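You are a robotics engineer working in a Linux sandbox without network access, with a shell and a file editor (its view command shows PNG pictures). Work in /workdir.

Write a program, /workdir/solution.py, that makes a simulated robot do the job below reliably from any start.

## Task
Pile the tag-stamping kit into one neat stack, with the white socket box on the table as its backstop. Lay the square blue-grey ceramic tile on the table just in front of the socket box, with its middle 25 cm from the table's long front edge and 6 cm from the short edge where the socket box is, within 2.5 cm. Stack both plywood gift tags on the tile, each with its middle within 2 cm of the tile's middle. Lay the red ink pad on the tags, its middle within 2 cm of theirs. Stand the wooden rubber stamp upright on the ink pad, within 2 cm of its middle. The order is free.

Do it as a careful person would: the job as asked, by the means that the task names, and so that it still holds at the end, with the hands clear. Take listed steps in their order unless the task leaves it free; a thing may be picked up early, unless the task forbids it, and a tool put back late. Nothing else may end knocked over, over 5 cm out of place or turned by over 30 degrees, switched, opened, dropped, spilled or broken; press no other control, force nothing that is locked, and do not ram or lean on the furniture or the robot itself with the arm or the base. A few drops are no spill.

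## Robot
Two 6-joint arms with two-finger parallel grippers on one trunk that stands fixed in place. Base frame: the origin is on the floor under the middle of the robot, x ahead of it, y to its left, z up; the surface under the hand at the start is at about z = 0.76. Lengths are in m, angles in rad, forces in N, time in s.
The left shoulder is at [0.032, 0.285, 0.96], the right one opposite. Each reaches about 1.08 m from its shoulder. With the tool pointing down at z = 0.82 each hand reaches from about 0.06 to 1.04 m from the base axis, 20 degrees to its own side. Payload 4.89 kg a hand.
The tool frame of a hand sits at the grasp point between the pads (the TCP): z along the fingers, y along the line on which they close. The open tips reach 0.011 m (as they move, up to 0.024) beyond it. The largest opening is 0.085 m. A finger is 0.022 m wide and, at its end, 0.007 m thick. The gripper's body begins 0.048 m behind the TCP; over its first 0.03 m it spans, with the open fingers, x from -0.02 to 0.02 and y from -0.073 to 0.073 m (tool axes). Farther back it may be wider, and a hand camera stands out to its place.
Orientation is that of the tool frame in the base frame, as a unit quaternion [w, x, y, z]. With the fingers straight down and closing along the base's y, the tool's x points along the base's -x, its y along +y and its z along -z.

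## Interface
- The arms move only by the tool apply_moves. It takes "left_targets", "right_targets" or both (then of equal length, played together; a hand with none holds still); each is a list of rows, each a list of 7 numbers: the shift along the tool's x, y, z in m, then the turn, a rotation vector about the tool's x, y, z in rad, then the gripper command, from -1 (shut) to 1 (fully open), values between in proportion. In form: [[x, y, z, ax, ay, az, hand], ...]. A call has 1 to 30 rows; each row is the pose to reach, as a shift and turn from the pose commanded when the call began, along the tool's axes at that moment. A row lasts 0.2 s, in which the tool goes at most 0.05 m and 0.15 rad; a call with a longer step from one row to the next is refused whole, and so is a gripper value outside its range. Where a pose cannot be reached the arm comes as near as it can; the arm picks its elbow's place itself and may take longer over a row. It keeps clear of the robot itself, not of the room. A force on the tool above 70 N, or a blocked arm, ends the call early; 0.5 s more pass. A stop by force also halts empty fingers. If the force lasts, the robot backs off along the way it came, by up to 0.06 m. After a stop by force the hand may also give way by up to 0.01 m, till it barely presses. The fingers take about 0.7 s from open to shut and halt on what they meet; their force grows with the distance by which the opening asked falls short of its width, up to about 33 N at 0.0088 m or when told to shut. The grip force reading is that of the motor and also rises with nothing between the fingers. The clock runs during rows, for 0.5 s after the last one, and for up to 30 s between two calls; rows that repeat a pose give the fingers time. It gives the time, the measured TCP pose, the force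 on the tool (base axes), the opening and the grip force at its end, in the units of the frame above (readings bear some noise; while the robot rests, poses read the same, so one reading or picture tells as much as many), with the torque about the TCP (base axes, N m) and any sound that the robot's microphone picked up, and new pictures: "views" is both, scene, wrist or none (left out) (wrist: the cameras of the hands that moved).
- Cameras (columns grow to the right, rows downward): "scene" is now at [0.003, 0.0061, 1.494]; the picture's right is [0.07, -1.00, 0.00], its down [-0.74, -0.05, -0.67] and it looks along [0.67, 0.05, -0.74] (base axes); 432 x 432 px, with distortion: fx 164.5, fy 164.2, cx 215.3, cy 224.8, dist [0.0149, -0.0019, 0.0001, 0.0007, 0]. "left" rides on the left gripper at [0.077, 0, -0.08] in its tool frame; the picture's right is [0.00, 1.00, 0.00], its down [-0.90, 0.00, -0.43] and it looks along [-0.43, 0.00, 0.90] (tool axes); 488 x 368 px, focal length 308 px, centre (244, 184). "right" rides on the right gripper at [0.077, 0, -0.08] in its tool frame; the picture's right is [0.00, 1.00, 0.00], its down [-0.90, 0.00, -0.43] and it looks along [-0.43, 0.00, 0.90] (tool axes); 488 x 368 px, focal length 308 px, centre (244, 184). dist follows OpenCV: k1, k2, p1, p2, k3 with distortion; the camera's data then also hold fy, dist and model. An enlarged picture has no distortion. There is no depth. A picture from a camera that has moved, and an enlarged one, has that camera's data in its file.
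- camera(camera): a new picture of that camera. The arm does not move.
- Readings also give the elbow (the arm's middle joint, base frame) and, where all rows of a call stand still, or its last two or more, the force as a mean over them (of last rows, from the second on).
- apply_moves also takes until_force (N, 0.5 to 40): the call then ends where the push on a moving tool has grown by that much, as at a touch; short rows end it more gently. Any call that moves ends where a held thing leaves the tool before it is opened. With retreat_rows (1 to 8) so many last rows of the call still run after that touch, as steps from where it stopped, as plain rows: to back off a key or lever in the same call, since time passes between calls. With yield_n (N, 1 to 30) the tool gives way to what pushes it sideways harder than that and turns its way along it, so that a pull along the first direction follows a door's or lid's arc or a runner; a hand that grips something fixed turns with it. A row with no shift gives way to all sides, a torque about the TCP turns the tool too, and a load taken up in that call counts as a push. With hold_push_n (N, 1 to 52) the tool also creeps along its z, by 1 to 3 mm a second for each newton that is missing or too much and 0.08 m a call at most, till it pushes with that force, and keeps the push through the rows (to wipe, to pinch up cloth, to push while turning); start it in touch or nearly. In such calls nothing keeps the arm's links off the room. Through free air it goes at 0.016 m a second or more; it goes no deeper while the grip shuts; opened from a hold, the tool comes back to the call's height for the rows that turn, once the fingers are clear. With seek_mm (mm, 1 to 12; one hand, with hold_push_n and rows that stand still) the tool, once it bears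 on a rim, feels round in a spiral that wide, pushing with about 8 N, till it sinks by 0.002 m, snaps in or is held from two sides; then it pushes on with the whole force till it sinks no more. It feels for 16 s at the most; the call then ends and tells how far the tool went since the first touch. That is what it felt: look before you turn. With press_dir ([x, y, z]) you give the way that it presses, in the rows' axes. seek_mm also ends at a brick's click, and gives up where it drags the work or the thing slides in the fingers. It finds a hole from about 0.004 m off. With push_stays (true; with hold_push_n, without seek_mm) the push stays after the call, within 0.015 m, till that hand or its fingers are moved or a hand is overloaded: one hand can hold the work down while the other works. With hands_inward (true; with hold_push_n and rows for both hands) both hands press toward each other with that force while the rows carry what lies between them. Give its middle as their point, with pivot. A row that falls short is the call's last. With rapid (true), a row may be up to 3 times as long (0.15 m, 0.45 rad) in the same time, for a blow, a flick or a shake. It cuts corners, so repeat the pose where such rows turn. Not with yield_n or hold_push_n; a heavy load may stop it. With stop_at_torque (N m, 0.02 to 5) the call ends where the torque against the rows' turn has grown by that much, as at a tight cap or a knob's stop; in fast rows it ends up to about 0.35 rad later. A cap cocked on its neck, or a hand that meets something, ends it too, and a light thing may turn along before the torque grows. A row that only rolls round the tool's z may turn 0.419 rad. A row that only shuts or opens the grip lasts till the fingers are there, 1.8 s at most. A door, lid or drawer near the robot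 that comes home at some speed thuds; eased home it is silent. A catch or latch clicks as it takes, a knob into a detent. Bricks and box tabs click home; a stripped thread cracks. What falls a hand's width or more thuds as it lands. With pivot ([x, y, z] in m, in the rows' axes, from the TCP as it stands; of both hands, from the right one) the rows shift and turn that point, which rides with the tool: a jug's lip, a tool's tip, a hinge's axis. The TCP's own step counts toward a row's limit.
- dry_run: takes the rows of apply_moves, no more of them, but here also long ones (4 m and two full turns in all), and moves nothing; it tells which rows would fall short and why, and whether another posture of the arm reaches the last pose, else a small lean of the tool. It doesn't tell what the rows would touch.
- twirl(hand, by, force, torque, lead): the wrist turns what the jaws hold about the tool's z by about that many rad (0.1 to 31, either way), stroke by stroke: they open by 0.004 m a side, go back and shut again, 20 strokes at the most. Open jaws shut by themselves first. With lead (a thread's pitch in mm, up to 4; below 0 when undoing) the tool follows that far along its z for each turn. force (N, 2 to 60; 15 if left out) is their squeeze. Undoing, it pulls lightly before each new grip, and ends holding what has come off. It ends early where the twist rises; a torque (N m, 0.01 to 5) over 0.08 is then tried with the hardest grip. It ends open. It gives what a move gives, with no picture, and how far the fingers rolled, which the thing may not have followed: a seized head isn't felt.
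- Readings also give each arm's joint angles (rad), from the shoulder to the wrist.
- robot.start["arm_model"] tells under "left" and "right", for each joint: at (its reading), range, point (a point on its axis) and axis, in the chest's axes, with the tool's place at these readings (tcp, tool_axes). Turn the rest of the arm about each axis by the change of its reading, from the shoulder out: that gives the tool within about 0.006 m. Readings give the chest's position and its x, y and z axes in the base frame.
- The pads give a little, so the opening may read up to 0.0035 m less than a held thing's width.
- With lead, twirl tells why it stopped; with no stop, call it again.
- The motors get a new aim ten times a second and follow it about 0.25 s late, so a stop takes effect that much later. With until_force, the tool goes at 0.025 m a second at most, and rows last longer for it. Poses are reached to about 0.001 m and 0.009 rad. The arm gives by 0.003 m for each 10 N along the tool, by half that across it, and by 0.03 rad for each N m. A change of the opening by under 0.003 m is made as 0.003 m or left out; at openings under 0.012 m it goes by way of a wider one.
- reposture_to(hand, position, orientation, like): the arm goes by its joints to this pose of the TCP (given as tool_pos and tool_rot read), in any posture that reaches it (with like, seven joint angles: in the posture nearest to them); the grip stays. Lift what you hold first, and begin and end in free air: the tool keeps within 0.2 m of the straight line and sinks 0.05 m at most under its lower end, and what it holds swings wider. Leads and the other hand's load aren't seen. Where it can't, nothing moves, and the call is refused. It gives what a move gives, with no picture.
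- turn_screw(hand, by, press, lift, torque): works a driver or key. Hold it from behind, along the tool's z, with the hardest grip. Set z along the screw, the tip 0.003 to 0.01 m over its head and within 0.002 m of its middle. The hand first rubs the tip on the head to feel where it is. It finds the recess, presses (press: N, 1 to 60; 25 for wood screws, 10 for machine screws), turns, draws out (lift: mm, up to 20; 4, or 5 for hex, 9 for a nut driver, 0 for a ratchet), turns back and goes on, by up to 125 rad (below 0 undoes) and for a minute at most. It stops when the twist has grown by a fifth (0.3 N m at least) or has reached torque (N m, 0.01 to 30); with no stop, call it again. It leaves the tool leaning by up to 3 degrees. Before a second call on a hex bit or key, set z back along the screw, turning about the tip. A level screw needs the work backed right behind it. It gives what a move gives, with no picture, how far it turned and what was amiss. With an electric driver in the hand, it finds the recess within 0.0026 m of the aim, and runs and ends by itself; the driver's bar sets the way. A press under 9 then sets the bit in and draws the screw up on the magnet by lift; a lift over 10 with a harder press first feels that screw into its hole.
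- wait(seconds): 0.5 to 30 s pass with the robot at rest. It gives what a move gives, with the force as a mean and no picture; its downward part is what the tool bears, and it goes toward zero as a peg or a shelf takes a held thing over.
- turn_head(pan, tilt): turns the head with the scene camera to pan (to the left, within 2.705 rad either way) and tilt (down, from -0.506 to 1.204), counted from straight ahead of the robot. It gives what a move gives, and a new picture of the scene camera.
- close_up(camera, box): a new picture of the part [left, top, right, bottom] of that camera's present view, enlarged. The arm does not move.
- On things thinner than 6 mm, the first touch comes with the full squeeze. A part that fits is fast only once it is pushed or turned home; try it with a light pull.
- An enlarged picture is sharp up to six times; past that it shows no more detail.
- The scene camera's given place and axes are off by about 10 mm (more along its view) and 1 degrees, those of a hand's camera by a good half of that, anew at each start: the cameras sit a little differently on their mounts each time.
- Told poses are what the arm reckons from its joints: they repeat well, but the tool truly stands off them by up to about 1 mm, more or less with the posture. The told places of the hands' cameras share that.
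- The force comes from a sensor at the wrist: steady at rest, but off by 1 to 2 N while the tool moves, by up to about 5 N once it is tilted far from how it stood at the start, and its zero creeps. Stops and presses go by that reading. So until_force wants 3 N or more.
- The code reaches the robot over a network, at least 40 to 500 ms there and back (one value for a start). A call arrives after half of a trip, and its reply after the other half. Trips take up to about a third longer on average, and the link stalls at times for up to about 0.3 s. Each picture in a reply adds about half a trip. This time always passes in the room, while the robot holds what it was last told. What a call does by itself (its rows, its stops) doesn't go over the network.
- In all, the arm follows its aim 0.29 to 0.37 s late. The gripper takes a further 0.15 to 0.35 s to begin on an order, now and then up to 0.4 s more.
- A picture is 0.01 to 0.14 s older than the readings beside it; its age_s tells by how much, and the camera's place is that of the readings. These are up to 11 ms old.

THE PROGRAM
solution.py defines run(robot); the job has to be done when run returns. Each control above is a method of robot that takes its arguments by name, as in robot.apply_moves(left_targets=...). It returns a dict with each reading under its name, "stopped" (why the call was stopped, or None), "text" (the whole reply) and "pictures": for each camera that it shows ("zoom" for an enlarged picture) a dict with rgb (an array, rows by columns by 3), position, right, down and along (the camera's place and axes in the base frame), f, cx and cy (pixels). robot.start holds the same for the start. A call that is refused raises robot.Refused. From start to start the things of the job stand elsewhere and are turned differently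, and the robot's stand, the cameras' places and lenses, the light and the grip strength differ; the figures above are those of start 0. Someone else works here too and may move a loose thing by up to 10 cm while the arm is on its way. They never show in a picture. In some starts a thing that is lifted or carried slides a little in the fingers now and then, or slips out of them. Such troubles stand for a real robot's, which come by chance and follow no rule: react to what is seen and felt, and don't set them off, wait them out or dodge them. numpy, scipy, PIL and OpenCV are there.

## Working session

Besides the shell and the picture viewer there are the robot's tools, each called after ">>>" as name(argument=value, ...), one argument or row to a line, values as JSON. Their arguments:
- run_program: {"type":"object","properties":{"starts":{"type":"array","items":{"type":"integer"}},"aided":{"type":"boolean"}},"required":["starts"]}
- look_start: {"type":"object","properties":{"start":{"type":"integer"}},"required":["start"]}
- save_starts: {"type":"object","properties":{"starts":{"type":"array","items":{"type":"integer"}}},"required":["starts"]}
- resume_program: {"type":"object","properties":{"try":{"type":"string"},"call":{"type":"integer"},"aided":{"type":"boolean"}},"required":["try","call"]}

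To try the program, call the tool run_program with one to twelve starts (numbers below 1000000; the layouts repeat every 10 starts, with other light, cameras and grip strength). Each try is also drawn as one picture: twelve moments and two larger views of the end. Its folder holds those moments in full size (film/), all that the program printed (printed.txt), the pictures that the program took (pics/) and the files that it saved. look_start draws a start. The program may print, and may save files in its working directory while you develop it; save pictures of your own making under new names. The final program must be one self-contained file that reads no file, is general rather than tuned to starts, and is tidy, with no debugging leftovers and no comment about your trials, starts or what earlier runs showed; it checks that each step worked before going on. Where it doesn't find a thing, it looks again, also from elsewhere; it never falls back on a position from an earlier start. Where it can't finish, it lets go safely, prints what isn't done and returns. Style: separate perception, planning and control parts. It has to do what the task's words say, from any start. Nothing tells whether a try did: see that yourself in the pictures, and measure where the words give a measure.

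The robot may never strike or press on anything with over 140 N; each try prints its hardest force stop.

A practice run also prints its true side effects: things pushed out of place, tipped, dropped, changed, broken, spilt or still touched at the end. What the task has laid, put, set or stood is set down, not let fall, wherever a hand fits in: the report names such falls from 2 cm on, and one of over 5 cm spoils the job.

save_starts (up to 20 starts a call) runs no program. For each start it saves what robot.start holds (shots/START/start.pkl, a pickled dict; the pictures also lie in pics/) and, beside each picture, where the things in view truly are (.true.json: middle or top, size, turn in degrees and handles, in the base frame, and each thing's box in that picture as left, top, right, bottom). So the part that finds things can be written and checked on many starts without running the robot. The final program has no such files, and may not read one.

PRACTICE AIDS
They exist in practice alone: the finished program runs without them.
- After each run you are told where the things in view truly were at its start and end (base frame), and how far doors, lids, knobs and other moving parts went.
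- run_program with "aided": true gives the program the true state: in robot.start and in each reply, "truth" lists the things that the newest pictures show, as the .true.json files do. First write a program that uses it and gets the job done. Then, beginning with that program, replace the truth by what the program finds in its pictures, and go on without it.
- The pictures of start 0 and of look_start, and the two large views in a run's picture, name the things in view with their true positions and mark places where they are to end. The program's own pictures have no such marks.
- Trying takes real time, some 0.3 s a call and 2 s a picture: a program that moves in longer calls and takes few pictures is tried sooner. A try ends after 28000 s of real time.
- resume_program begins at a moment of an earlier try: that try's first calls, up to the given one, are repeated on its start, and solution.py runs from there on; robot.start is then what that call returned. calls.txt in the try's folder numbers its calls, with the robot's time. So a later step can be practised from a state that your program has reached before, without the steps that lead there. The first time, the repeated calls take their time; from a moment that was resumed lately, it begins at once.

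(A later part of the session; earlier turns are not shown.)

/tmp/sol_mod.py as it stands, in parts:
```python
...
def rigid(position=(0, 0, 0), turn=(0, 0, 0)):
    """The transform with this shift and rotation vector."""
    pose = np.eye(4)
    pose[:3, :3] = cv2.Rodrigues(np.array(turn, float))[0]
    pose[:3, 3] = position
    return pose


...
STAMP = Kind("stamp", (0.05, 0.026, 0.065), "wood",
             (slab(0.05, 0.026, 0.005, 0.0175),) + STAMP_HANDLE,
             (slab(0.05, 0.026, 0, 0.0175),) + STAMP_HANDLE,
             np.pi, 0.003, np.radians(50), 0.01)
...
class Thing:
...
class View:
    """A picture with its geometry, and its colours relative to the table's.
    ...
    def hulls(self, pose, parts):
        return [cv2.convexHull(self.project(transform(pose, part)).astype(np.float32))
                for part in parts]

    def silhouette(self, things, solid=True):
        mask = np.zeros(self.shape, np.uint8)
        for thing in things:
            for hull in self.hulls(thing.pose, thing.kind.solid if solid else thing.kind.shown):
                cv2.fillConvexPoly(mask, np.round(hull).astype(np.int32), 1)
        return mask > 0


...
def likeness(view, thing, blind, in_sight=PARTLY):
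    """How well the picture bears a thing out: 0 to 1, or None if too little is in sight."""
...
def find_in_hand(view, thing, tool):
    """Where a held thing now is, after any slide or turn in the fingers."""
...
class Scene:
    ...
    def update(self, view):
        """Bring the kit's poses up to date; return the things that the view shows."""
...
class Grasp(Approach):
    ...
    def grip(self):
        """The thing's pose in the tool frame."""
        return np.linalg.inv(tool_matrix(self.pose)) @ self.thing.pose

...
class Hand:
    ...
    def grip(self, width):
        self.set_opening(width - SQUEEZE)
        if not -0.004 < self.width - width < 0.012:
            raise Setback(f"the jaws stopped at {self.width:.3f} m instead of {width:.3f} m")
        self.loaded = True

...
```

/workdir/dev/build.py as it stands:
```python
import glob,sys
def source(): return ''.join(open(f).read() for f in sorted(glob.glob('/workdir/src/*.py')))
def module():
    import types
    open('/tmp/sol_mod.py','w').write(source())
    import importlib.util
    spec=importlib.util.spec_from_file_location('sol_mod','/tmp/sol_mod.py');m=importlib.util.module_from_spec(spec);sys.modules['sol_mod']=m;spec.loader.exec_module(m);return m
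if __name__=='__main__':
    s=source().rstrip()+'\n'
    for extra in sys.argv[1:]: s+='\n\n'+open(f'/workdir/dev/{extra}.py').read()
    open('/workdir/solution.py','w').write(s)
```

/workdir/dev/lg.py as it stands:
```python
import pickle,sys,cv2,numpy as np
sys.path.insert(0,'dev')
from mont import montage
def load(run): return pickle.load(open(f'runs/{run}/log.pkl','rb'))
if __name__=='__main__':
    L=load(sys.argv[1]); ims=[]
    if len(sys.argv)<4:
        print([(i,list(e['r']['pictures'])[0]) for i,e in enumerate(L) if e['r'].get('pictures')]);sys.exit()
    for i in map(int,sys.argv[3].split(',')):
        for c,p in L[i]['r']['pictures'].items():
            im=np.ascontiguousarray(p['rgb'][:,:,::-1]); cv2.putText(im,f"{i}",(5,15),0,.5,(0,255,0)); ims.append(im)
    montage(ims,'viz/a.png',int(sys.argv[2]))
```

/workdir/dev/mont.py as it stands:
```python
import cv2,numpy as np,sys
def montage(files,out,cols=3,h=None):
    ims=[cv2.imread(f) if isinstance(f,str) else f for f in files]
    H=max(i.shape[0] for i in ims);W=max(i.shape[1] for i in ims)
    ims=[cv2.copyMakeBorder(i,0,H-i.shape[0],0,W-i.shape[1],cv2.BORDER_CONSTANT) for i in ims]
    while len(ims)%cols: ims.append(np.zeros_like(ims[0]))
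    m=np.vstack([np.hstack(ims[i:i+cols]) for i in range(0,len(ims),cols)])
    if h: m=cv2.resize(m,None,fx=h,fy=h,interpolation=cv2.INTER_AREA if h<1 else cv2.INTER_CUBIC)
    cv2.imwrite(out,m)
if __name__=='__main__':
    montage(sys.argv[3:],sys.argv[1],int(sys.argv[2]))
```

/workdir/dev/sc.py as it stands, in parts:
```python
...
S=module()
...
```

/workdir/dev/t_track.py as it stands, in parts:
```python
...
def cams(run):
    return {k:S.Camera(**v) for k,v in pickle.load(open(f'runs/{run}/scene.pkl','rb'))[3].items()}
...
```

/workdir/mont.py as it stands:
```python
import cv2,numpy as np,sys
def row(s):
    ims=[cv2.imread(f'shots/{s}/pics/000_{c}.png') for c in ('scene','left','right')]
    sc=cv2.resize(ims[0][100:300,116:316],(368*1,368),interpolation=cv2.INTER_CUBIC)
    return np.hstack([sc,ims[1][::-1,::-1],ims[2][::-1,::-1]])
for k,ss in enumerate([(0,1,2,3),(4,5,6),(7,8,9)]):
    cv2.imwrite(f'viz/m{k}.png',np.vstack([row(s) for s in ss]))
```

View /workdir/runs/015_start26/film.png

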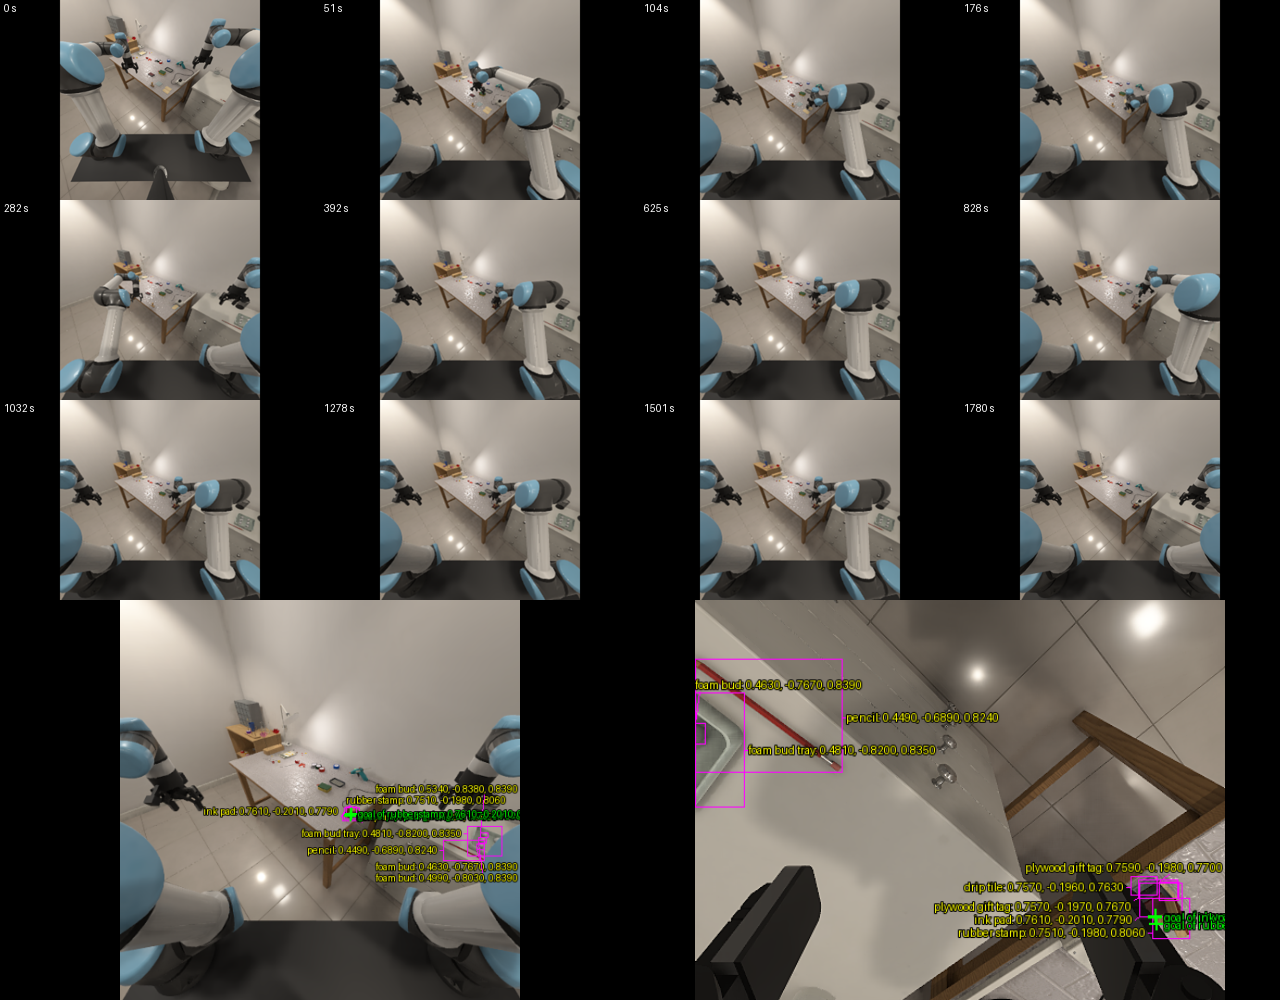

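```bash
cd /workdir && cat dev/calls.py dev/truth.py dev/show.py; python3 dev/calls.py 015_start26 176 200 right; python3 dev/truth.py 015_start26 174 200
```

```text
import sys,numpy as np
from lg import load
L=load(sys.argv[1]); a,b=int(sys.argv[2]),int(sys.argv[3])
side=sys.argv[4] if len(sys.argv)>4 else 'right'
for i in range(a,b+1):
    e=L[i]; r=e['r']; kw={k:v for k,v in e['kw'].items() if 'targets' not in k}
    n=len(e['kw'].get(side+'_targets',[]))
    p=r.get(side+'_tool_pos')
    print(i,e['name'],n,kw,'t%.1f'%r.get('clock',0), None if p is None else np.round(p,4), 'F',r.get(side+'_force'),'w',r.get(side+'_width'),'g',r.get(side+'_grasp_force'),(r.get('stopped') or '')[:150])
    if len(sys.argv)>5: print('    ',r['text'][:600].replace('\n',' | '))
import sys,numpy as np
from lg import load
L=load(sys.argv[1]); a,b=int(sys.argv[2]),int(sys.argv[3])
tb=next(t for e in L for t in e['r'].get('truth') or [] if 'table' in t['name'])
C=np.array(tb['top'])-np.array([.7+.385,.7-.385,0])*.70711
A=np.array([[1,1,0],[1,-1,0],[0,0,2**.5]])/2**.5
for i in range(a,min(b+1,len(L))):
    r=L[i]['r']
    if r.get('pictures'):
        print(i,list(r['pictures'])[0],' | '.join('%s %s y%.0f t%s'%(t['name'][-4:],(A@(np.array(t['centre'])-C)).round(3),t['yaw'],t.get('tilt')) for t in r.get('truth') or [] if t['name'] in('plywood gift tag','drip tile','ink pad','rubber stamp') and np.linalg.norm((A@(np.array(t['centre'])-C))[:2]-[.05,.24])<float(sys.argv[4] if len(sys.argv)>4 else 9)))
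import sys,numpy as np,cv2
from lg import load
from mont import montage
ims=[]
for a in sys.argv[2:]:
    run,i=a.split(':');i=int(i)
    p=list(load(run)[i]['r']['pictures'].values())[0]
    im=np.ascontiguousarray(p['rgb'][:,:,::-1]);cv2.putText(im,a,(5,15),0,.5,(0,255,0));ims.append(im)
montage(ims,'viz/a.png',int(sys.argv[1]))
176 close_up 0 {'camera': 'scene', 'box': [140, 140, 290, 290]} t0.0 None F None w None g None 
177 camera 0 {'camera': 'right'} t0.0 None F None w None g None 
178 apply_moves 2 {} t366.3 [0.7798 0.098  0.8559] F [-0.1, 0.4, 0.6] w 0.0439 g 0.1 
179 camera 0 {'camera': 'right'} t0.0 None F None w None g None 
180 apply_moves 17 {'until_force': 6} t370.8 [0.781  0.0985 0.788 ] F [-0.7, 0.0, 0.9] w 0.0439 g 0.0 
181 apply_moves 13 {'until_force': 3.5} t373.4 [0.7809 0.0982 0.7833] F [-0.4, 0.3, 1.5] w 0.0439 g 0.3 stopped in row 10 (right hand): the force on the tool changed by as much as was asked; the commanded pose now lies on the row's line, as far along as 
182 apply_moves 1 {} t374.4 [0.7799 0.0983 0.7875] F [-0.2, 0.2, -0.3] w 0.0439 g 0.1 
183 apply_moves 4 {} t376.5 [0.7799 0.0983 0.7877] F [-0.5, 0.4, 0.2] w 0.026 g 35.0 
184 apply_moves 19 {} t381.1 [ 0.6918 -0.1398  0.8267] F [-0.9, -0.1, -0.6] w 0.0244 g 31.2 
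185 apply_moves 8 {} t383.5 [ 0.741  -0.1882  0.822 ] F [-0.9, 0.9, 2.4] w 0.0244 g 30.4 
186 apply_moves 24 {'until_force': 3.5} t387.0 [ 0.7414 -0.1882  0.8116] F [-0.3, 0.0, 1.3] w 0.0244 g 30.8 stopped in row 14 (right hand): the force on the tool changed by as much as was asked; the commanded pose now lies on the row's line, as far along as 
187 apply_moves 1 {} t388.1 [ 0.7413 -0.1883  0.8137] F [-0.5, -0.2, 0.3] w 0.0244 g 30.7 
188 apply_moves 6 {'until_force': 5} t390.1 [ 0.7531 -0.2009  0.8151] F [-1.9, 0.1, 1.5] w 0.0244 g 30.9 
189 apply_moves 24 {'until_force': 3.5} t392.1 [ 0.7537 -0.2008  0.8119] F [-0.2, 0.2, 1.3] w 0.0244 g 30.7 stopped in row 7 (right hand): the force on the tool changed by as much as was asked; the commanded pose now lies on the row's line, as far along as t
190 apply_moves 4 {} t394.1 [ 0.7536 -0.2008  0.8119] F [-0.4, 0.1, 0.3] w 0.0439 g 0.0 
191 apply_moves 5 {} t395.9 [ 0.7531 -0.201   0.9112] F [-0.5, 0.1, 0.4] w 0.0439 g 0.1 
192 camera 0 {'camera': 'right'} t0.0 None F None w None g None 
193 apply_moves 17 {} t400.5 [ 0.4499 -0.5004  1.0992] F [-0.4, -0.1, 0.5] w 0.0853 g 0.0 
194 close_up 0 {'camera': 'scene', 'box': [140, 140, 290, 290]} t0.0 None F None w None g None 
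195 apply_moves 14 {} t405.6 [ 0.709  -0.2393  1.0167] F [-0.1, 0.3, 0.4] w 0.0853 g 0.2 
196 camera 0 {'camera': 'right'} t0.0 None F None w None g None 
197 apply_moves 14 {} t410.0 [ 0.4499 -0.5004  1.1006] F [-0.3, 0.7, 0.6] w 0.0853 g 0.1 
198 apply_moves 19 {} t415.5 [ 0.7433 -0.1776  0.8787] F [-0.6, 0.3, 0.8] w 0.0751 g 0.0 
199 close_up 0 {'camera': 'scene', 'box': [140, 140, 290, 290]} t0.0 None F None w None g None 
200 camera 0 {'camera': 'right'} t0.0 None F None w None g None 
174 right tile [0.047 0.244 0.003] y135 t0 |  tag [0.047 0.246 0.01 ] y135 t0 |  tag [0.046 0.244 0.007] y135 t0 |  pad [0.046 0.244 0.019] y135 t0 | tamp [0.27  0.051 0.032] y-135 t0
176 zoom tile [0.047 0.244 0.003] y135 t0 |  tag [0.047 0.246 0.01 ] y135 t0 |  tag [0.046 0.244 0.007] y135 t0 |  pad [0.046 0.244 0.019] y135 t0 | tamp [0.27  0.051 0.032] y-135 t0
177 right tile [0.047 0.244 0.003] y135 t0 |  tag [0.047 0.246 0.01 ] y135 t0 |  tag [0.046 0.244 0.007] y135 t0 |  pad [0.046 0.244 0.019] y135 t0 | tamp [0.27  0.051 0.032] y-135 t0
179 right tile [0.047 0.244 0.003] y135 t0 |  tag [0.047 0.246 0.01 ] y135 t0 |  tag [0.046 0.244 0.007] y135 t0 |  pad [0.046 0.244 0.019] y135 t0 | tamp [0.27  0.051 0.032] y-135 t0
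192 right tile [0.047 0.244 0.003] y135 t0 |  tag [0.047 0.246 0.01 ] y135 t0 |  tag [0.046 0.244 0.007] y135 t0 |  pad [0.046 0.25  0.019] y135 t0 | tamp [0.041 0.241 0.046] y-57 t107
194 zoom tile [0.047 0.244 0.003] y135 t0 |  tag [0.047 0.246 0.01 ] y135 t0 |  tag [0.046 0.244 0.007] y135 t0 |  pad [0.046 0.25  0.019] y135 t0 | tamp [0.041 0.241 0.046] y-57 t107
196 right tile [0.047 0.244 0.003] y135 t0 |  tag [0.047 0.246 0.01 ] y135 t0 |  tag [0.046 0.244 0.007] y135 t0 |  pad [0.046 0.25  0.019] y135 t0 | tamp [0.041 0.241 0.046] y-57 t107
199 zoom tile [0.047 0.244 0.003] y135 t0 |  tag [0.047 0.246 0.01 ] y135 t0 |  tag [0.046 0.244 0.007] y135 t0 |  pad [0.046 0.25  0.019] y135 t0 | tamp [0.041 0.241 0.046] y-57 t107
200 right tile [0.047 0.244 0.003] y135 t0 |  tag [0.047 0.246 0.01 ] y135 t0 |  tag [0.046 0.244 0.007] y135 t0 |  pad [0.046 0.25  0.019] y135 t0 | tamp [0.041 0.241 0.046] y-57 t107
```

```bash
cd /workdir && python3 dev/show.py 2 015_start26:179 015_start26:192 015_start26:196 015_start26:200; python3 - <<'E'
import sys; sys.path.insert(0,'dev')
from lg import load
L=load('015_start26')
for i in range(180,192):
    r=L[i]['r']; print(i, r['right_tool_rot'], r['right_moment'], [l for l in r['text'].split('\n') if 'sound' in l.lower() or 'heard' in l.lower()])
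print(L[184]['r']['text'])
E
```

```text
180 [0.002, -0.391, 0.92, -0.002] [-0.01, -0.1, -0.01] []
181 [0.004, -0.391, 0.921, 0.002] [-0.07, -0.13, 0.0] []
182 [-0.002, -0.392, 0.92, 0.0] [-0.05, -0.02, -0.01] []
183 [-0.002, -0.39, 0.921, 0.0] [-0.07, -0.06, -0.03] []
184 [0.0, 0.375, 0.927, 0.001] [0.01, -0.11, -0.03] []
185 [-0.001, 0.38, 0.925, 0.001] [-0.01, 0.03, 0.01] []
186 [0.0, 0.38, 0.925, 0.001] [0.0, -0.04, 0.0] []
187 [0.0, 0.38, 0.925, 0.001] [0.02, -0.07, -0.01] []
188 [-0.002, 0.379, 0.925, -0.003] [0.04, -0.08, 0.0] []
189 [0.002, 0.379, 0.925, -0.001] [-0.01, -0.04, 0.0] []
190 [0.002, 0.379, 0.925, -0.001] [-0.02, -0.05, 0.01] []
191 [0.002, 0.379, 0.925, -0.001] [-0.03, -0.05, -0.04] []
clock: 381.1
left_tool_pos: [0.4497, 0.5004, 1.0992]
left_tool_rot: [0.001, -0.001, 1.0, -0.003]
left_force: [0.4, 0.2, -0.5]
left_moment: [-0.04, 0.08, 0.0]
left_width: 0.0853
left_grasp_force: 0.0
left_joint angles: [-0.552, -0.278, 0.0, 1.918, 1.639, 1.564, -0.55]
left_elbow: [-0.035, 0.3531, 1.369]
right_tool_pos: [0.6918, -0.1398, 0.8267]
right_tool_rot: [0.0, 0.375, 0.927, 0.001]
right_force: [-0.9, -0.1, -0.6]
right_moment: [0.01, -0.11, -0.03]
right_width: 0.0244
right_grasp_force: 31.2
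right_joint angles: [0.222, 0.654, 0.0, 1.538, 2.194, 1.569, 0.993]
right_elbow: [0.311, -0.3559, 1.297]
right joints allow a turn about the tool's z of: [1.92, -4.014]
chest position: [-0.0001, 0.0001, 0.9598]
chest axes: [[1.0, 0.0, 0.0], [0.0, 1.0, 0.0], [0.0, 0.0, 1.0]]
head pan, tilt: [0.0, 0.721]
```

View /workdir/viz/a.png

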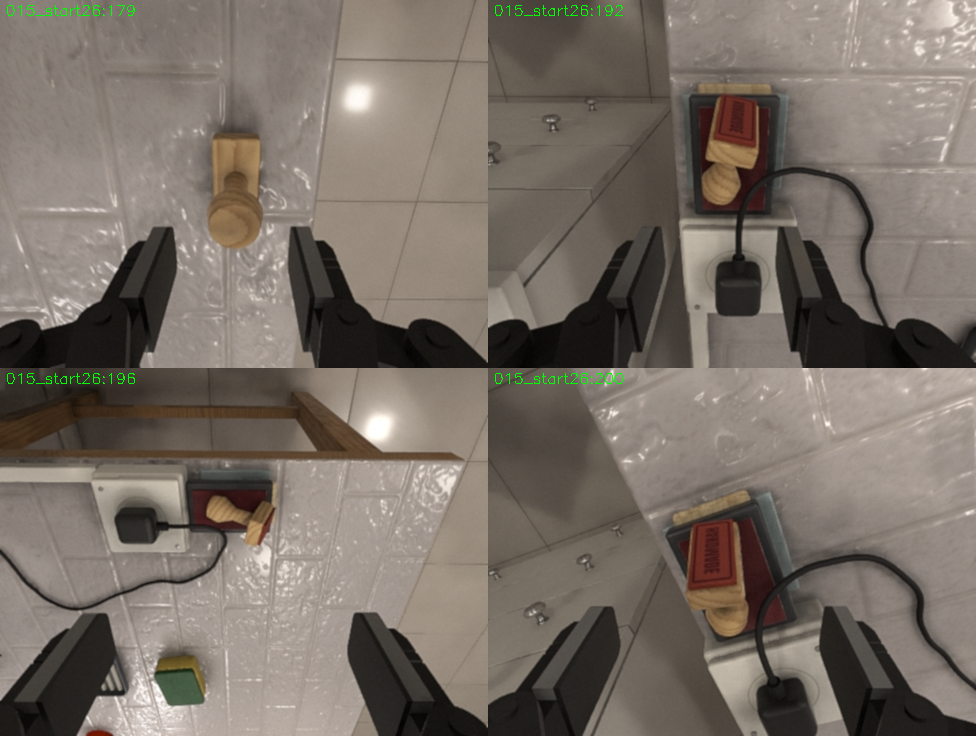

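```bash
cd /workdir && cat > solution.py <<'E'
import pickle
def run(robot):
    log=[dict(name='start',kw={},r=dict(robot.start))]
    for kw in (dict(camera='right'),):
        r=robot.camera(**kw); log.append(dict(name='camera',kw=kw,r=dict(r)))
        print([ (t['name'],t['centre'],t['yaw'],t.get('tilt')) for t in r['truth'] if 'stamp' in t['name']])
    kw=dict(camera='scene',box=[200,190,260,250])
    r=robot.close_up(**kw); log.append(dict(name='zoom',kw=kw,r=dict(r)))
    print(robot.start['right_tool_pos'],robot.start['right_width'])
    pickle.dump(log,open('log.pkl','wb'))
E
grep -n "^18[0-9]" runs/015_start26/calls.txt | cut -c1-150
python3 - <<'E'
import sys,glob,os; sys.path.insert(0,'dev')
from lg import load
for d in sorted(glob.glob('runs/0*_start*')):
    n=os.path.basename(d)
    if n<'008' or not os.path.exists(d+'/log.pkl'): continue
    L=load(n)
    for side in('left','right'):
        w=[e['r'].get(side+'_width') for e in L if e['r'].get(side+'_width') and e['r'][side+'_width']<.03 and e['r'][side+'_grasp_force']>10]
        if w: print(n,side,w)
E
```

```text
180:180 370.8 s apply_moves
181:181 373.4 s apply_moves
182:182 374.4 s apply_moves
183:183 376.5 s apply_moves
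184:184 381.1 s apply_moves
185:185 383.5 s apply_moves
186:186 387.0 s apply_moves
187:187 388.1 s apply_moves
188:188 390.1 s apply_moves
189:189 392.1 s apply_moves
008_start0 left [0.026, 0.026, 0.026, 0.026, 0.026, 0.026, 0.026]
008_start2 left [0.026, 0.026, 0.026, 0.026, 0.026, 0.026, 0.026]
008_start4 left [0.026, 0.026, 0.026, 0.026, 0.026, 0.026, 0.026]
008_start6 right [0.0258, 0.0258, 0.0258, 0.0258, 0.0258, 0.0258, 0.0258]
009_start1 left [0.026, 0.026, 0.026, 0.026, 0.026, 0.026, 0.026]
009_start3 left [0.026, 0.026, 0.026, 0.026, 0.026, 0.026, 0.026]
009_start7 left [0.0259, 0.0259, 0.0259, 0.0259, 0.0259, 0.0259, 0.0259, 0.0259, 0.0259, 0.0259, 0.0259]
009_start8 left [0.026, 0.026, 0.026, 0.026, 0.026, 0.026, 0.026, 0.026, 0.026, 0.026, 0.026, 0.026, 0.026, 0.026]
009_start9 right [0.026, 0.026, 0.026, 0.026, 0.026, 0.026, 0.026, 0.026]
013_start21 left [0.0258, 0.0258, 0.0258, 0.0258, 0.0258, 0.0258, 0.0258]
013_start22 left [0.026, 0.026, 0.026, 0.026, 0.026, 0.026, 0.026]
013_start23 left [0.026, 0.026, 0.026, 0.026, 0.026, 0.026, 0.026]
013_start24 left [0.026, 0.026, 0.026, 0.026, 0.026, 0.026, 0.026, 0.026]
013_start25 right [0.0259, 0.0259, 0.0259, 0.0259, 0.0259, 0.0259, 0.0259]
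013_start27 left [0.0261, 0.0261, 0.0261, 0.0261, 0.0261, 0.0261, 0.0261, 0.0261, 0.0261, 0.0261, 0.0261]
013_start28 left [0.0258, 0.0258, 0.0258, 0.0258, 0.0258, 0.0258, 0.0258, 0.0258, 0.0258, 0.0258, 0.0258, 0.0258, 0.0258]
013_start29 right [0.0259, 0.0259, 0.0259, 0.0259, 0.0259, 0.0259, 0.0259]
015_start20 left [0.026, 0.026, 0.026, 0.026, 0.026, 0.026, 0.026]
015_start21 left [0.0258, 0.0258, 0.0258, 0.0258, 0.0258, 0.0258, 0.0258]
015_start25 right [0.0259, 0.0259, 0.0259, 0.0259, 0.0259, 0.0259, 0.0259]
015_start26 right [0.026, 0.0244, 0.0244, 0.0244, 0.0244, 0.0244, 0.0244]
```

>>> resume_program(
  try="015_start26",
  call=184,
  aided=true,
)

```text
start 26: the program ran to its end; ended at 382 s after 2 calls; force stops 0; side effects: stamp is still touched; picture: runs/016_start26/film.png
truly, at the start (base frame, m): drip tile middle [0.822, 0.013, 0.763], turned -135.0 degrees; craft table top top [1.319, 0.166, 0.76], turned -135.0 degrees; plywood gift tag middle [0.733, -0.104, 0.761], turned -135.0 degrees; plywood gift tag middle [0.688, -0.074, 0.761], turned -135.0 degrees; ink pad middle [1.022, 0.126, 0.767], turned -135.0 degrees; rubber stamp middle [0.779, 0.098, 0.792], turned -135.0 degrees; glue gun plug middle [0.827, -0.262, 0.803], turned -135.0 degrees; glue gun cord middle [0.979, -0.313, 0.768]
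truly, at the end (base frame, m): drip tile middle [0.757, -0.196, 0.763], turned 135.0 degrees; craft table top top [1.319, 0.166, 0.76], turned -135.0 degrees; plywood gift tag middle [0.759, -0.198, 0.77], turned 135.0 degrees; plywood gift tag middle [0.757, -0.197, 0.767], turned 135.0 degrees; ink pad middle [0.757, -0.197, 0.779], turned 135.0 degrees; rubber stamp middle [0.697, -0.141, 0.816], turned 140.0 degrees; glue gun plug middle [0.827, -0.262, 0.803], turned -135.0 degrees; glue gun cord middle [0.981, -0.313, 0.769]; sponge middle [1.051, -0.033, 0.776]; hot glue stick middle [1.121, -0.124, 0.767], turned -45.0 degrees; hot glue stick middle [1.131, -0.134, 0.767], turned -45.0 degrees; glue stick tray middle [1.136, -0.139, 0.768], turned -135.0 degrees
[('rubber stamp', [0.697, -0.141, 0.816], 139.0, 10)]
[0.6918, -0.1398, 0.8268] 0.0244
```

```bash
cd /workdir && python3 dev/show.py 2 016_start26:1 016_start26:2
```

```text
(no output)
```

View /workdir/viz/a.png

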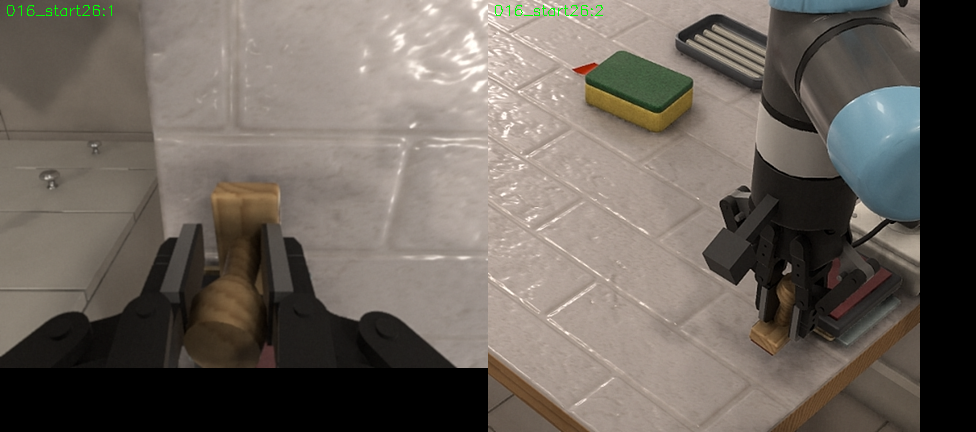

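```bash
cd /workdir && cat dev/lg.py dev/sc.py dev/inhand.py dev/t_track.py; python3 - <<'E'
import sys,glob,os; sys.path.insert(0,'dev')
import numpy as np
from lg import load
for d in sorted(glob.glob('runs/0*_start*')):
    n=os.path.basename(d)
    if n<'008' or not os.path.exists(d+'/log.pkl') or n[:3] in('010','011','012','014','016'): continue
    L=load(n)
    for side in('left','right'):
        cur=[]
        for i,e in enumerate(L):
            r=e['r']
            if side+'_width' not in r: continue
            if r[side+'_grasp_force']>10: cur.append((i,r[side+'_width']))
            else:
                if cur and np.ptp([w for _,w in cur])>.00045: print(n,side,cur[0][0],[round(w*1000,1) for _,w in cur])
                cur=[]
E
```

```text
import pickle,sys,cv2,numpy as np
sys.path.insert(0,'dev')
from mont import montage
def load(run): return pickle.load(open(f'runs/{run}/log.pkl','rb'))
if __name__=='__main__':
    L=load(sys.argv[1]); ims=[]
    if len(sys.argv)<4:
        print([(i,list(e['r']['pictures'])[0]) for i,e in enumerate(L) if e['r'].get('pictures')]);sys.exit()
    for i in map(int,sys.argv[3].split(',')):
        for c,p in L[i]['r']['pictures'].items():
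            im=np.ascontiguousarray(p['rgb'][:,:,::-1]); cv2.putText(im,f"{i}",(5,15),0,.5,(0,255,0)); ims.append(im)
    montage(ims,'viz/a.png',int(sys.argv[2]))
import sys,pickle,numpy as np,cv2
from build import module
from mont import montage
S=module()
def load(run):
    tb,cl,th,cams=pickle.load(open(f'runs/{run}/scene.pkl','rb'))
    sc=S.Scene(S.Table(**tb));sc.clutter=cl
    K={k.name:k for k in S.LAYERS};sc.things=[S.Thing(K[n],p) for n,p in th]
    return sc
def draw(sc):
    h=S.Room(sc.table,sc.things,S.clutter_heights(sc.clutter))._maps[0][60:760,80:560]
    return np.ascontiguousarray(cv2.applyColorMap(np.clip(h/0.075*255,0,255).astype('u1'),cv2.COLORMAP_TURBO).transpose(1,0,2)[::-1,::-1])
if __name__=='__main__':
    montage([draw(load(r)) for r in sys.argv[1:]],'viz/a.png',2)
import sys,re,pickle,numpy as np,cv2
from lg import load
from mont import montage
ims=[]
for run,i in (('009_start3',132),('009_start9',162),('009_start8',169),('008_start4',141),('008_start2',112),('009_start1',130),('008_start0',122),('008_start6',130),('009_start7',113),('009_start9',126),('008_start4',107),('009_start1',94)):
    p=list(load(run)[i]['r']['pictures'].values())[0]
    im=np.ascontiguousarray(p['rgb'][:,:,::-1]);cv2.putText(im,f"{run} {i}",(5,15),0,.5,(0,255,0));ims.append(im)
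montage(ims,'viz/a.png',3)
"""Run Scene.update on logged pictures, from the true state (optionally with one thing displaced)."""
import sys,pickle,time,numpy as np,cv2
from multiprocessing import Pool
from lg import load
from sc import S,load as loadsc
from scipy.spatial.transform import Rotation as R
K={'drip tile':S.TILE,'plywood gift tag':S.TAG,'ink pad':S.PAD,'rubber stamp':S.STAMP}
def cams(run):
    return {k:S.Camera(**v) for k,v in pickle.load(open(f'runs/{run}/scene.pkl','rb'))[3].items()}
def views(run):
    """(index, view, true things, held, side)"""
    L=load(run);sc=loadsc(run);C=cams(run);state={};things=sc.things;opening={'left':1,'right':1}
    for i,e in enumerate(L):
        r=e['r'];state.update({k:v for k,v in r.items() if k.startswith(('left_','right_'))})
        if not r.get('pictures') or i==0 or 'scene' in r['pictures']: continue
        for k in K:
            tr=[t for t in r['truth'] if t['name']==k];mine=[t for t in things if t.kind is K[k]]
            if len(tr)==2 and sum(np.linalg.norm(a['centre']-b.middle) for a,b in zip(tr,mine))>sum(np.linalg.norm(a['centre']-b.middle) for a,b in zip(tr[::-1],mine)): tr=tr[::-1]
            if len(tr)==1: mine=[min(mine,key=lambda m:np.linalg.norm(m.middle-tr[0]['centre']))]
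            for t,m in zip(tr,mine):
                yaw=np.radians(t['yaw'])
                if m.kind is S.TAG: yaw+=np.pi
                m.pose=S.rigid(np.array(t['centre'])-m.kind.size[2]/2*S.UP,yaw*S.UP)
        (name,p),=r['pictures'].items()
        if name=='zoom': v=S.View(p,C['scene'],sc.table);held=False
        else:
            w,x,y,z=state[name+'_tool_rot'];tool=S.rigid(state[name+'_tool_pos'],R.from_quat([x,y,z,w]).as_rotvec())
            v=S.View(p,C[name],sc.table,(tool,state[name+'_width']));held=state[name+'_grasp_force']>8
        yield i,v,sc,held,name
def one(run):
    out=[];n=0;rng=np.random.default_rng(1)
    for i,v,sc,held,name in views(run):
        if held or i<29: continue
        s2=S.Scene(sc.table);s2.things=[S.Thing(t.kind,S.moved(t.pose,np.r_[rng.normal(0,.001,2),0])) for t in sc.things]
        for t in sorted(s2.things,key=lambda t:t.bottom): t.pose=s2._rested(t,[o for o in s2.things if o.bottom<t.bottom-.001]).pose
        if MODE=='move':
            c=[k for k,t in enumerate(sc.things) if not any(o.lies_on(t) for o in sc.things) and (S.likeness(v,t,v.blind[t.kind]) or 0)>.5 and S.thing_edges(v,t,v.blind[t.kind],2).visible>.75]
            if not c: continue
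            k=rng.choice(c);d=rng.uniform(.01,.1);t=s2.things[k]
            t.pose=S.moved(t.pose,d*S.direction(rng.uniform(0,6.3)),rng.normal(0,.3))
            if any(t.overlap(o)[0]>0 for o in s2.things if o is not t) and not any(sc.things[k].overlap(o)[0]>0 for o in sc.things if o is not sc.things[k]): continue
            t.pose=s2._rested(t,[o for o in s2.things if o is not t and S.LAYERS.index(o.kind)<=S.LAYERS.index(t.kind)]).pose
        n+=1
        seen=s2.update(v)
        for j,a in enumerate(s2.things):
            b=min((t for t in sc.things if t.kind is a.kind),key=lambda t:np.linalg.norm(t.middle-a.middle))
            e=np.linalg.norm(a.middle-b.middle);y=np.degrees(S.wrap(a.yaw-b.yaw,a.kind.period))
            if e>(.005 if name!='zoom' else .008) or abs(y)>8 or not a.upright: out.append('%s #%d %s %s e%s y%.0f %s %s'%(run,i,name,a.kind.name,((a.middle-b.middle)*1000).round(),y,'seen' if a in seen else '','(moved %.0f)'%(d*1000) if MODE=='move' and j==k else ''))
    return n,out
if __name__=='__main__':
    MODE=sys.argv[1]
    with Pool(2) as p: res=p.map(one,sys.argv[2:],1)
    for n,o in res:
        for l in o: print(l)
    print(sum(n for n,o in res),'views',sum(len(o) for n,o in res),'errors')
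008_start6 left 128 [66.6, 64.9, 64.9, 64.9]
009_start1 left 92 [68.5, 67.2, 67.2, 67.2]
009_start9 left 124 [64.7, 63.6, 63.6, 63.6]
013_start21 left 397 [64.2, 63.1, 63.1, 63.1]
013_start29 left 147 [68.0, 67.1, 67.1, 67.1]
015_start21 left 121 [64.2, 63.5, 63.5, 63.5]
015_start26 left 148 [66.0, 65.5, 65.5]
015_start26 right 183 [26.0, 24.4, 24.4, 24.4, 24.4, 24.4, 24.4]
```

```bash
cd /workdir && cat > dev/t_stamp.py <<'E'
import sys,glob,os,pickle,numpy as np,cv2
sys.path.insert(0,'dev')
from lg import load
from sc import S,load as loadsc
from mont import montage
from t_track import cams
from scipy.spatial.transform import Rotation as R
def cases():
    for d in sorted(glob.glob('runs/0*_start*')):
        n=os.path.basename(d)
        if n<'008' or not os.path.exists(d+'/log.pkl') or n[:3] in('010','011','012','014'): continue
        L=load(n);base=n.replace('016','015');st={};grip={}
        if n!=base: L=load(base)[:185]+L[1:]
        for i,e in enumerate(L):
            r=e['r'];st.update({k:v for k,v in r.items() if k.startswith(('left_','right_'))})
            for t in r.get('truth') or []:
                if t['name']=='rubber stamp' and r.get('pictures'): tr=t
            for side in('left','right'):
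                w,x,y,z=st[side+'_tool_rot'];tool=S.rigid(st[side+'_tool_pos'],R.from_quat([x,y,z,w]).as_rotvec())
                held=st[side+'_width']<.03 and st[side+'_grasp_force']>10
                if not held: grip.pop(side,None);continue
                if side not in grip: grip[side]=np.linalg.inv(tool)@S.rigid(np.array(tr['centre'])-.0325*S.UP,np.radians(tr['yaw'])*S.UP)
                if side in (r.get('pictures') or {}):
                    v=S.View(r['pictures'][side],cams(base)[side],loadsc(base).table,(tool,st[side+'_width']))
                    yield n,i,v,S.Thing(S.STAMP,tool@grip[side]),tool,r['pictures'][side]['rgb']
if __name__=='__main__':
    ims=[]
    for n,i,v,t,tool,rgb in cases():
        out=[]
        for dx,dz in((0,0),(0,-.003),(0,-.006),(0,-.01),(.004,0),(-.004,0)):
            g=S.replace(t,pose=tool@S.rigid((dx,0,dz))@np.linalg.inv(tool)@t.pose)
            m=v.silhouette([g],False)&~v.fingers
            out.append('%.2f/%.2f'%(np.mean(v.maps['wood'][m]>.4),S.likeness(v,g,v.fingers,0) or -1))
        f=S.find_in_hand(v,t,tool)
        print(n,i,*out,'' if f is None else ((tool[:3,:3].T@(f.middle-t.middle)*1000).round(1),round(np.degrees(f.tilt))))
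        im=np.ascontiguousarray(np.hstack([rgb[140:,150:340,::-1],np.dstack([v.maps['wood']*255]*2+[v.fingers*100])[140:,150:340].astype('u1')]))
        for h in v.hulls(t.pose,S.STAMP.shown):
            for dx in(0,190): cv2.polylines(im,[(h-(150-dx,140)).round().astype(np.int32)],True,(0,0,255))
        cv2.putText(im,n,(5,15),0,.5,(0,255,0));ims.append(im)
    montage(ims[-16:],'viz/a.png',4)
E
python3 dev/t_stamp.py
```

```text
008_start0 155 0.96/0.29 0.95/0.21 0.94/0.18 0.94/0.16 0.93/0.70 0.95/0.11 (array([ 4. ,  1. , -0.6]), 4)
008_start2 112 0.87/0.68 0.87/0.64 0.86/0.29 0.86/0.20 0.82/0.29 0.86/0.14 (array([-9.3, -0.6, 17.4]), 41)
008_start4 141 0.96/0.80 0.96/0.62 0.95/0.34 0.95/0.35 0.91/0.43 0.96/0.38 
008_start6 164 0.95/0.64 0.96/0.42 0.96/0.27 0.96/0.12 0.92/0.66 0.96/0.27 (array([0. , 2.7, 5.9]), 3)
009_start1 130 0.76/0.73 0.75/0.61 0.73/0.29 0.70/0.30 0.69/0.36 0.74/0.45 (array([0.1, 0.9, 9.4]), 32)
009_start3 132 0.91/0.71 0.90/0.33 0.89/0.28 0.88/0.31 0.89/0.81 0.90/0.22 (array([ 6.6,  1.2, -2.3]), 0)
009_start7 39 0.94/0.29 0.94/0.34 0.94/0.10 0.95/0.17 0.87/-1.00 0.96/0.14 (array([ 5.8, -3.3,  2. ]), 20)
009_start7 131 0.95/0.47 0.95/0.21 0.95/0.21 0.95/0.13 0.92/0.36 0.96/0.18 (array([ 2.4, -2.5,  0.3]), 1)
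009_start8 41 0.95/0.27 0.95/0.04 0.95/-1.00 0.96/0.10 0.90/0.04 0.96/0.04 (array([-0.7,  4.6,  5.6]), 2)
009_start8 169 0.89/0.30 0.89/0.31 0.88/0.27 0.88/0.23 0.90/0.70 0.89/0.20 (array([-2. ,  1.2, 16.4]), 33)
009_start9 162 0.96/0.56 0.96/0.45 0.96/0.10 0.96/0.23 0.92/0.41 0.96/0.16 (array([14.9,  3.2, -8.8]), 23)
016_start26 185 0.82/0.24 0.84/0.34 0.85/0.45 0.85/0.28 0.77/-1.00 0.86/0.40 (array([-14.7,   2.6,  21.3]), 18)
```

View /workdir/viz/a.png

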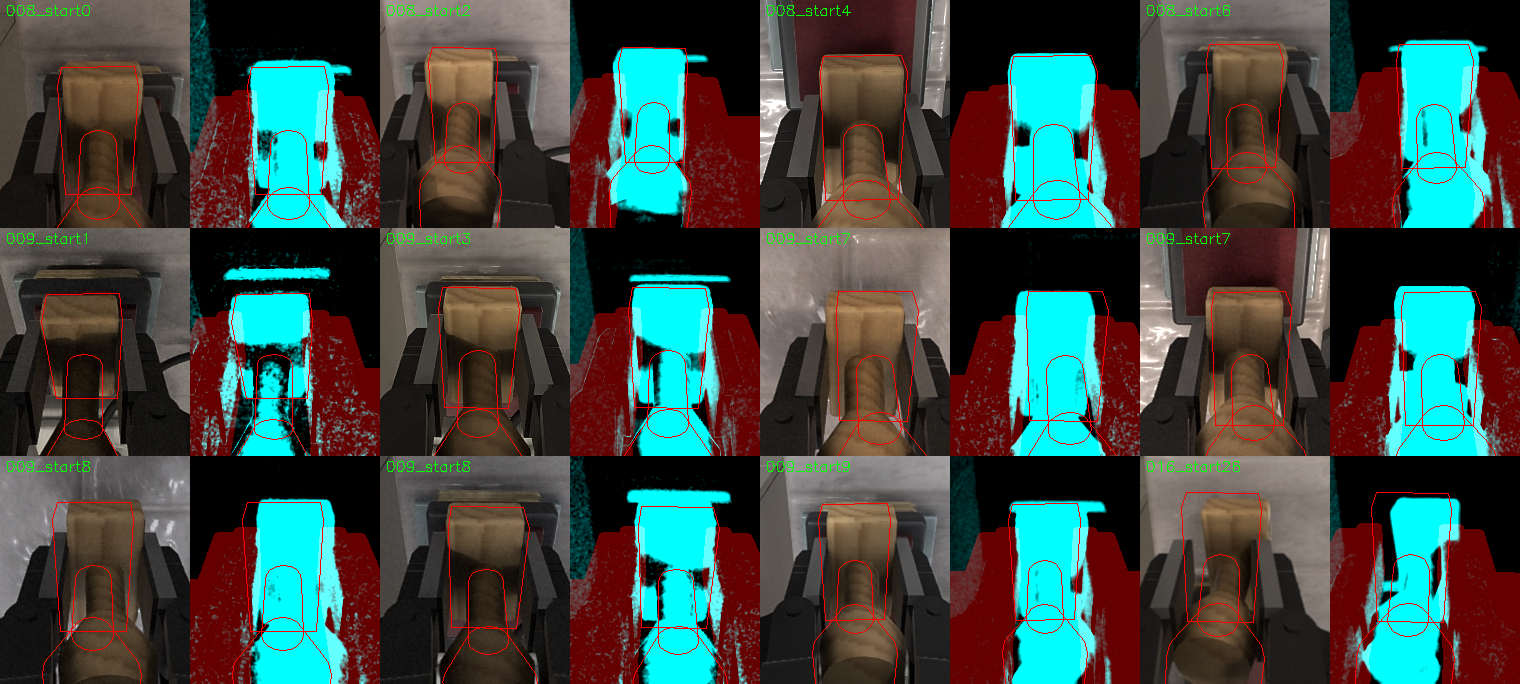

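```bash
cd /workdir && python3 dev/show.py 3 015_start25:29 015_start25:30 015_start25:41 015_start21:131 015_start21:151 015_start20:30
```

```text
(no output)
```

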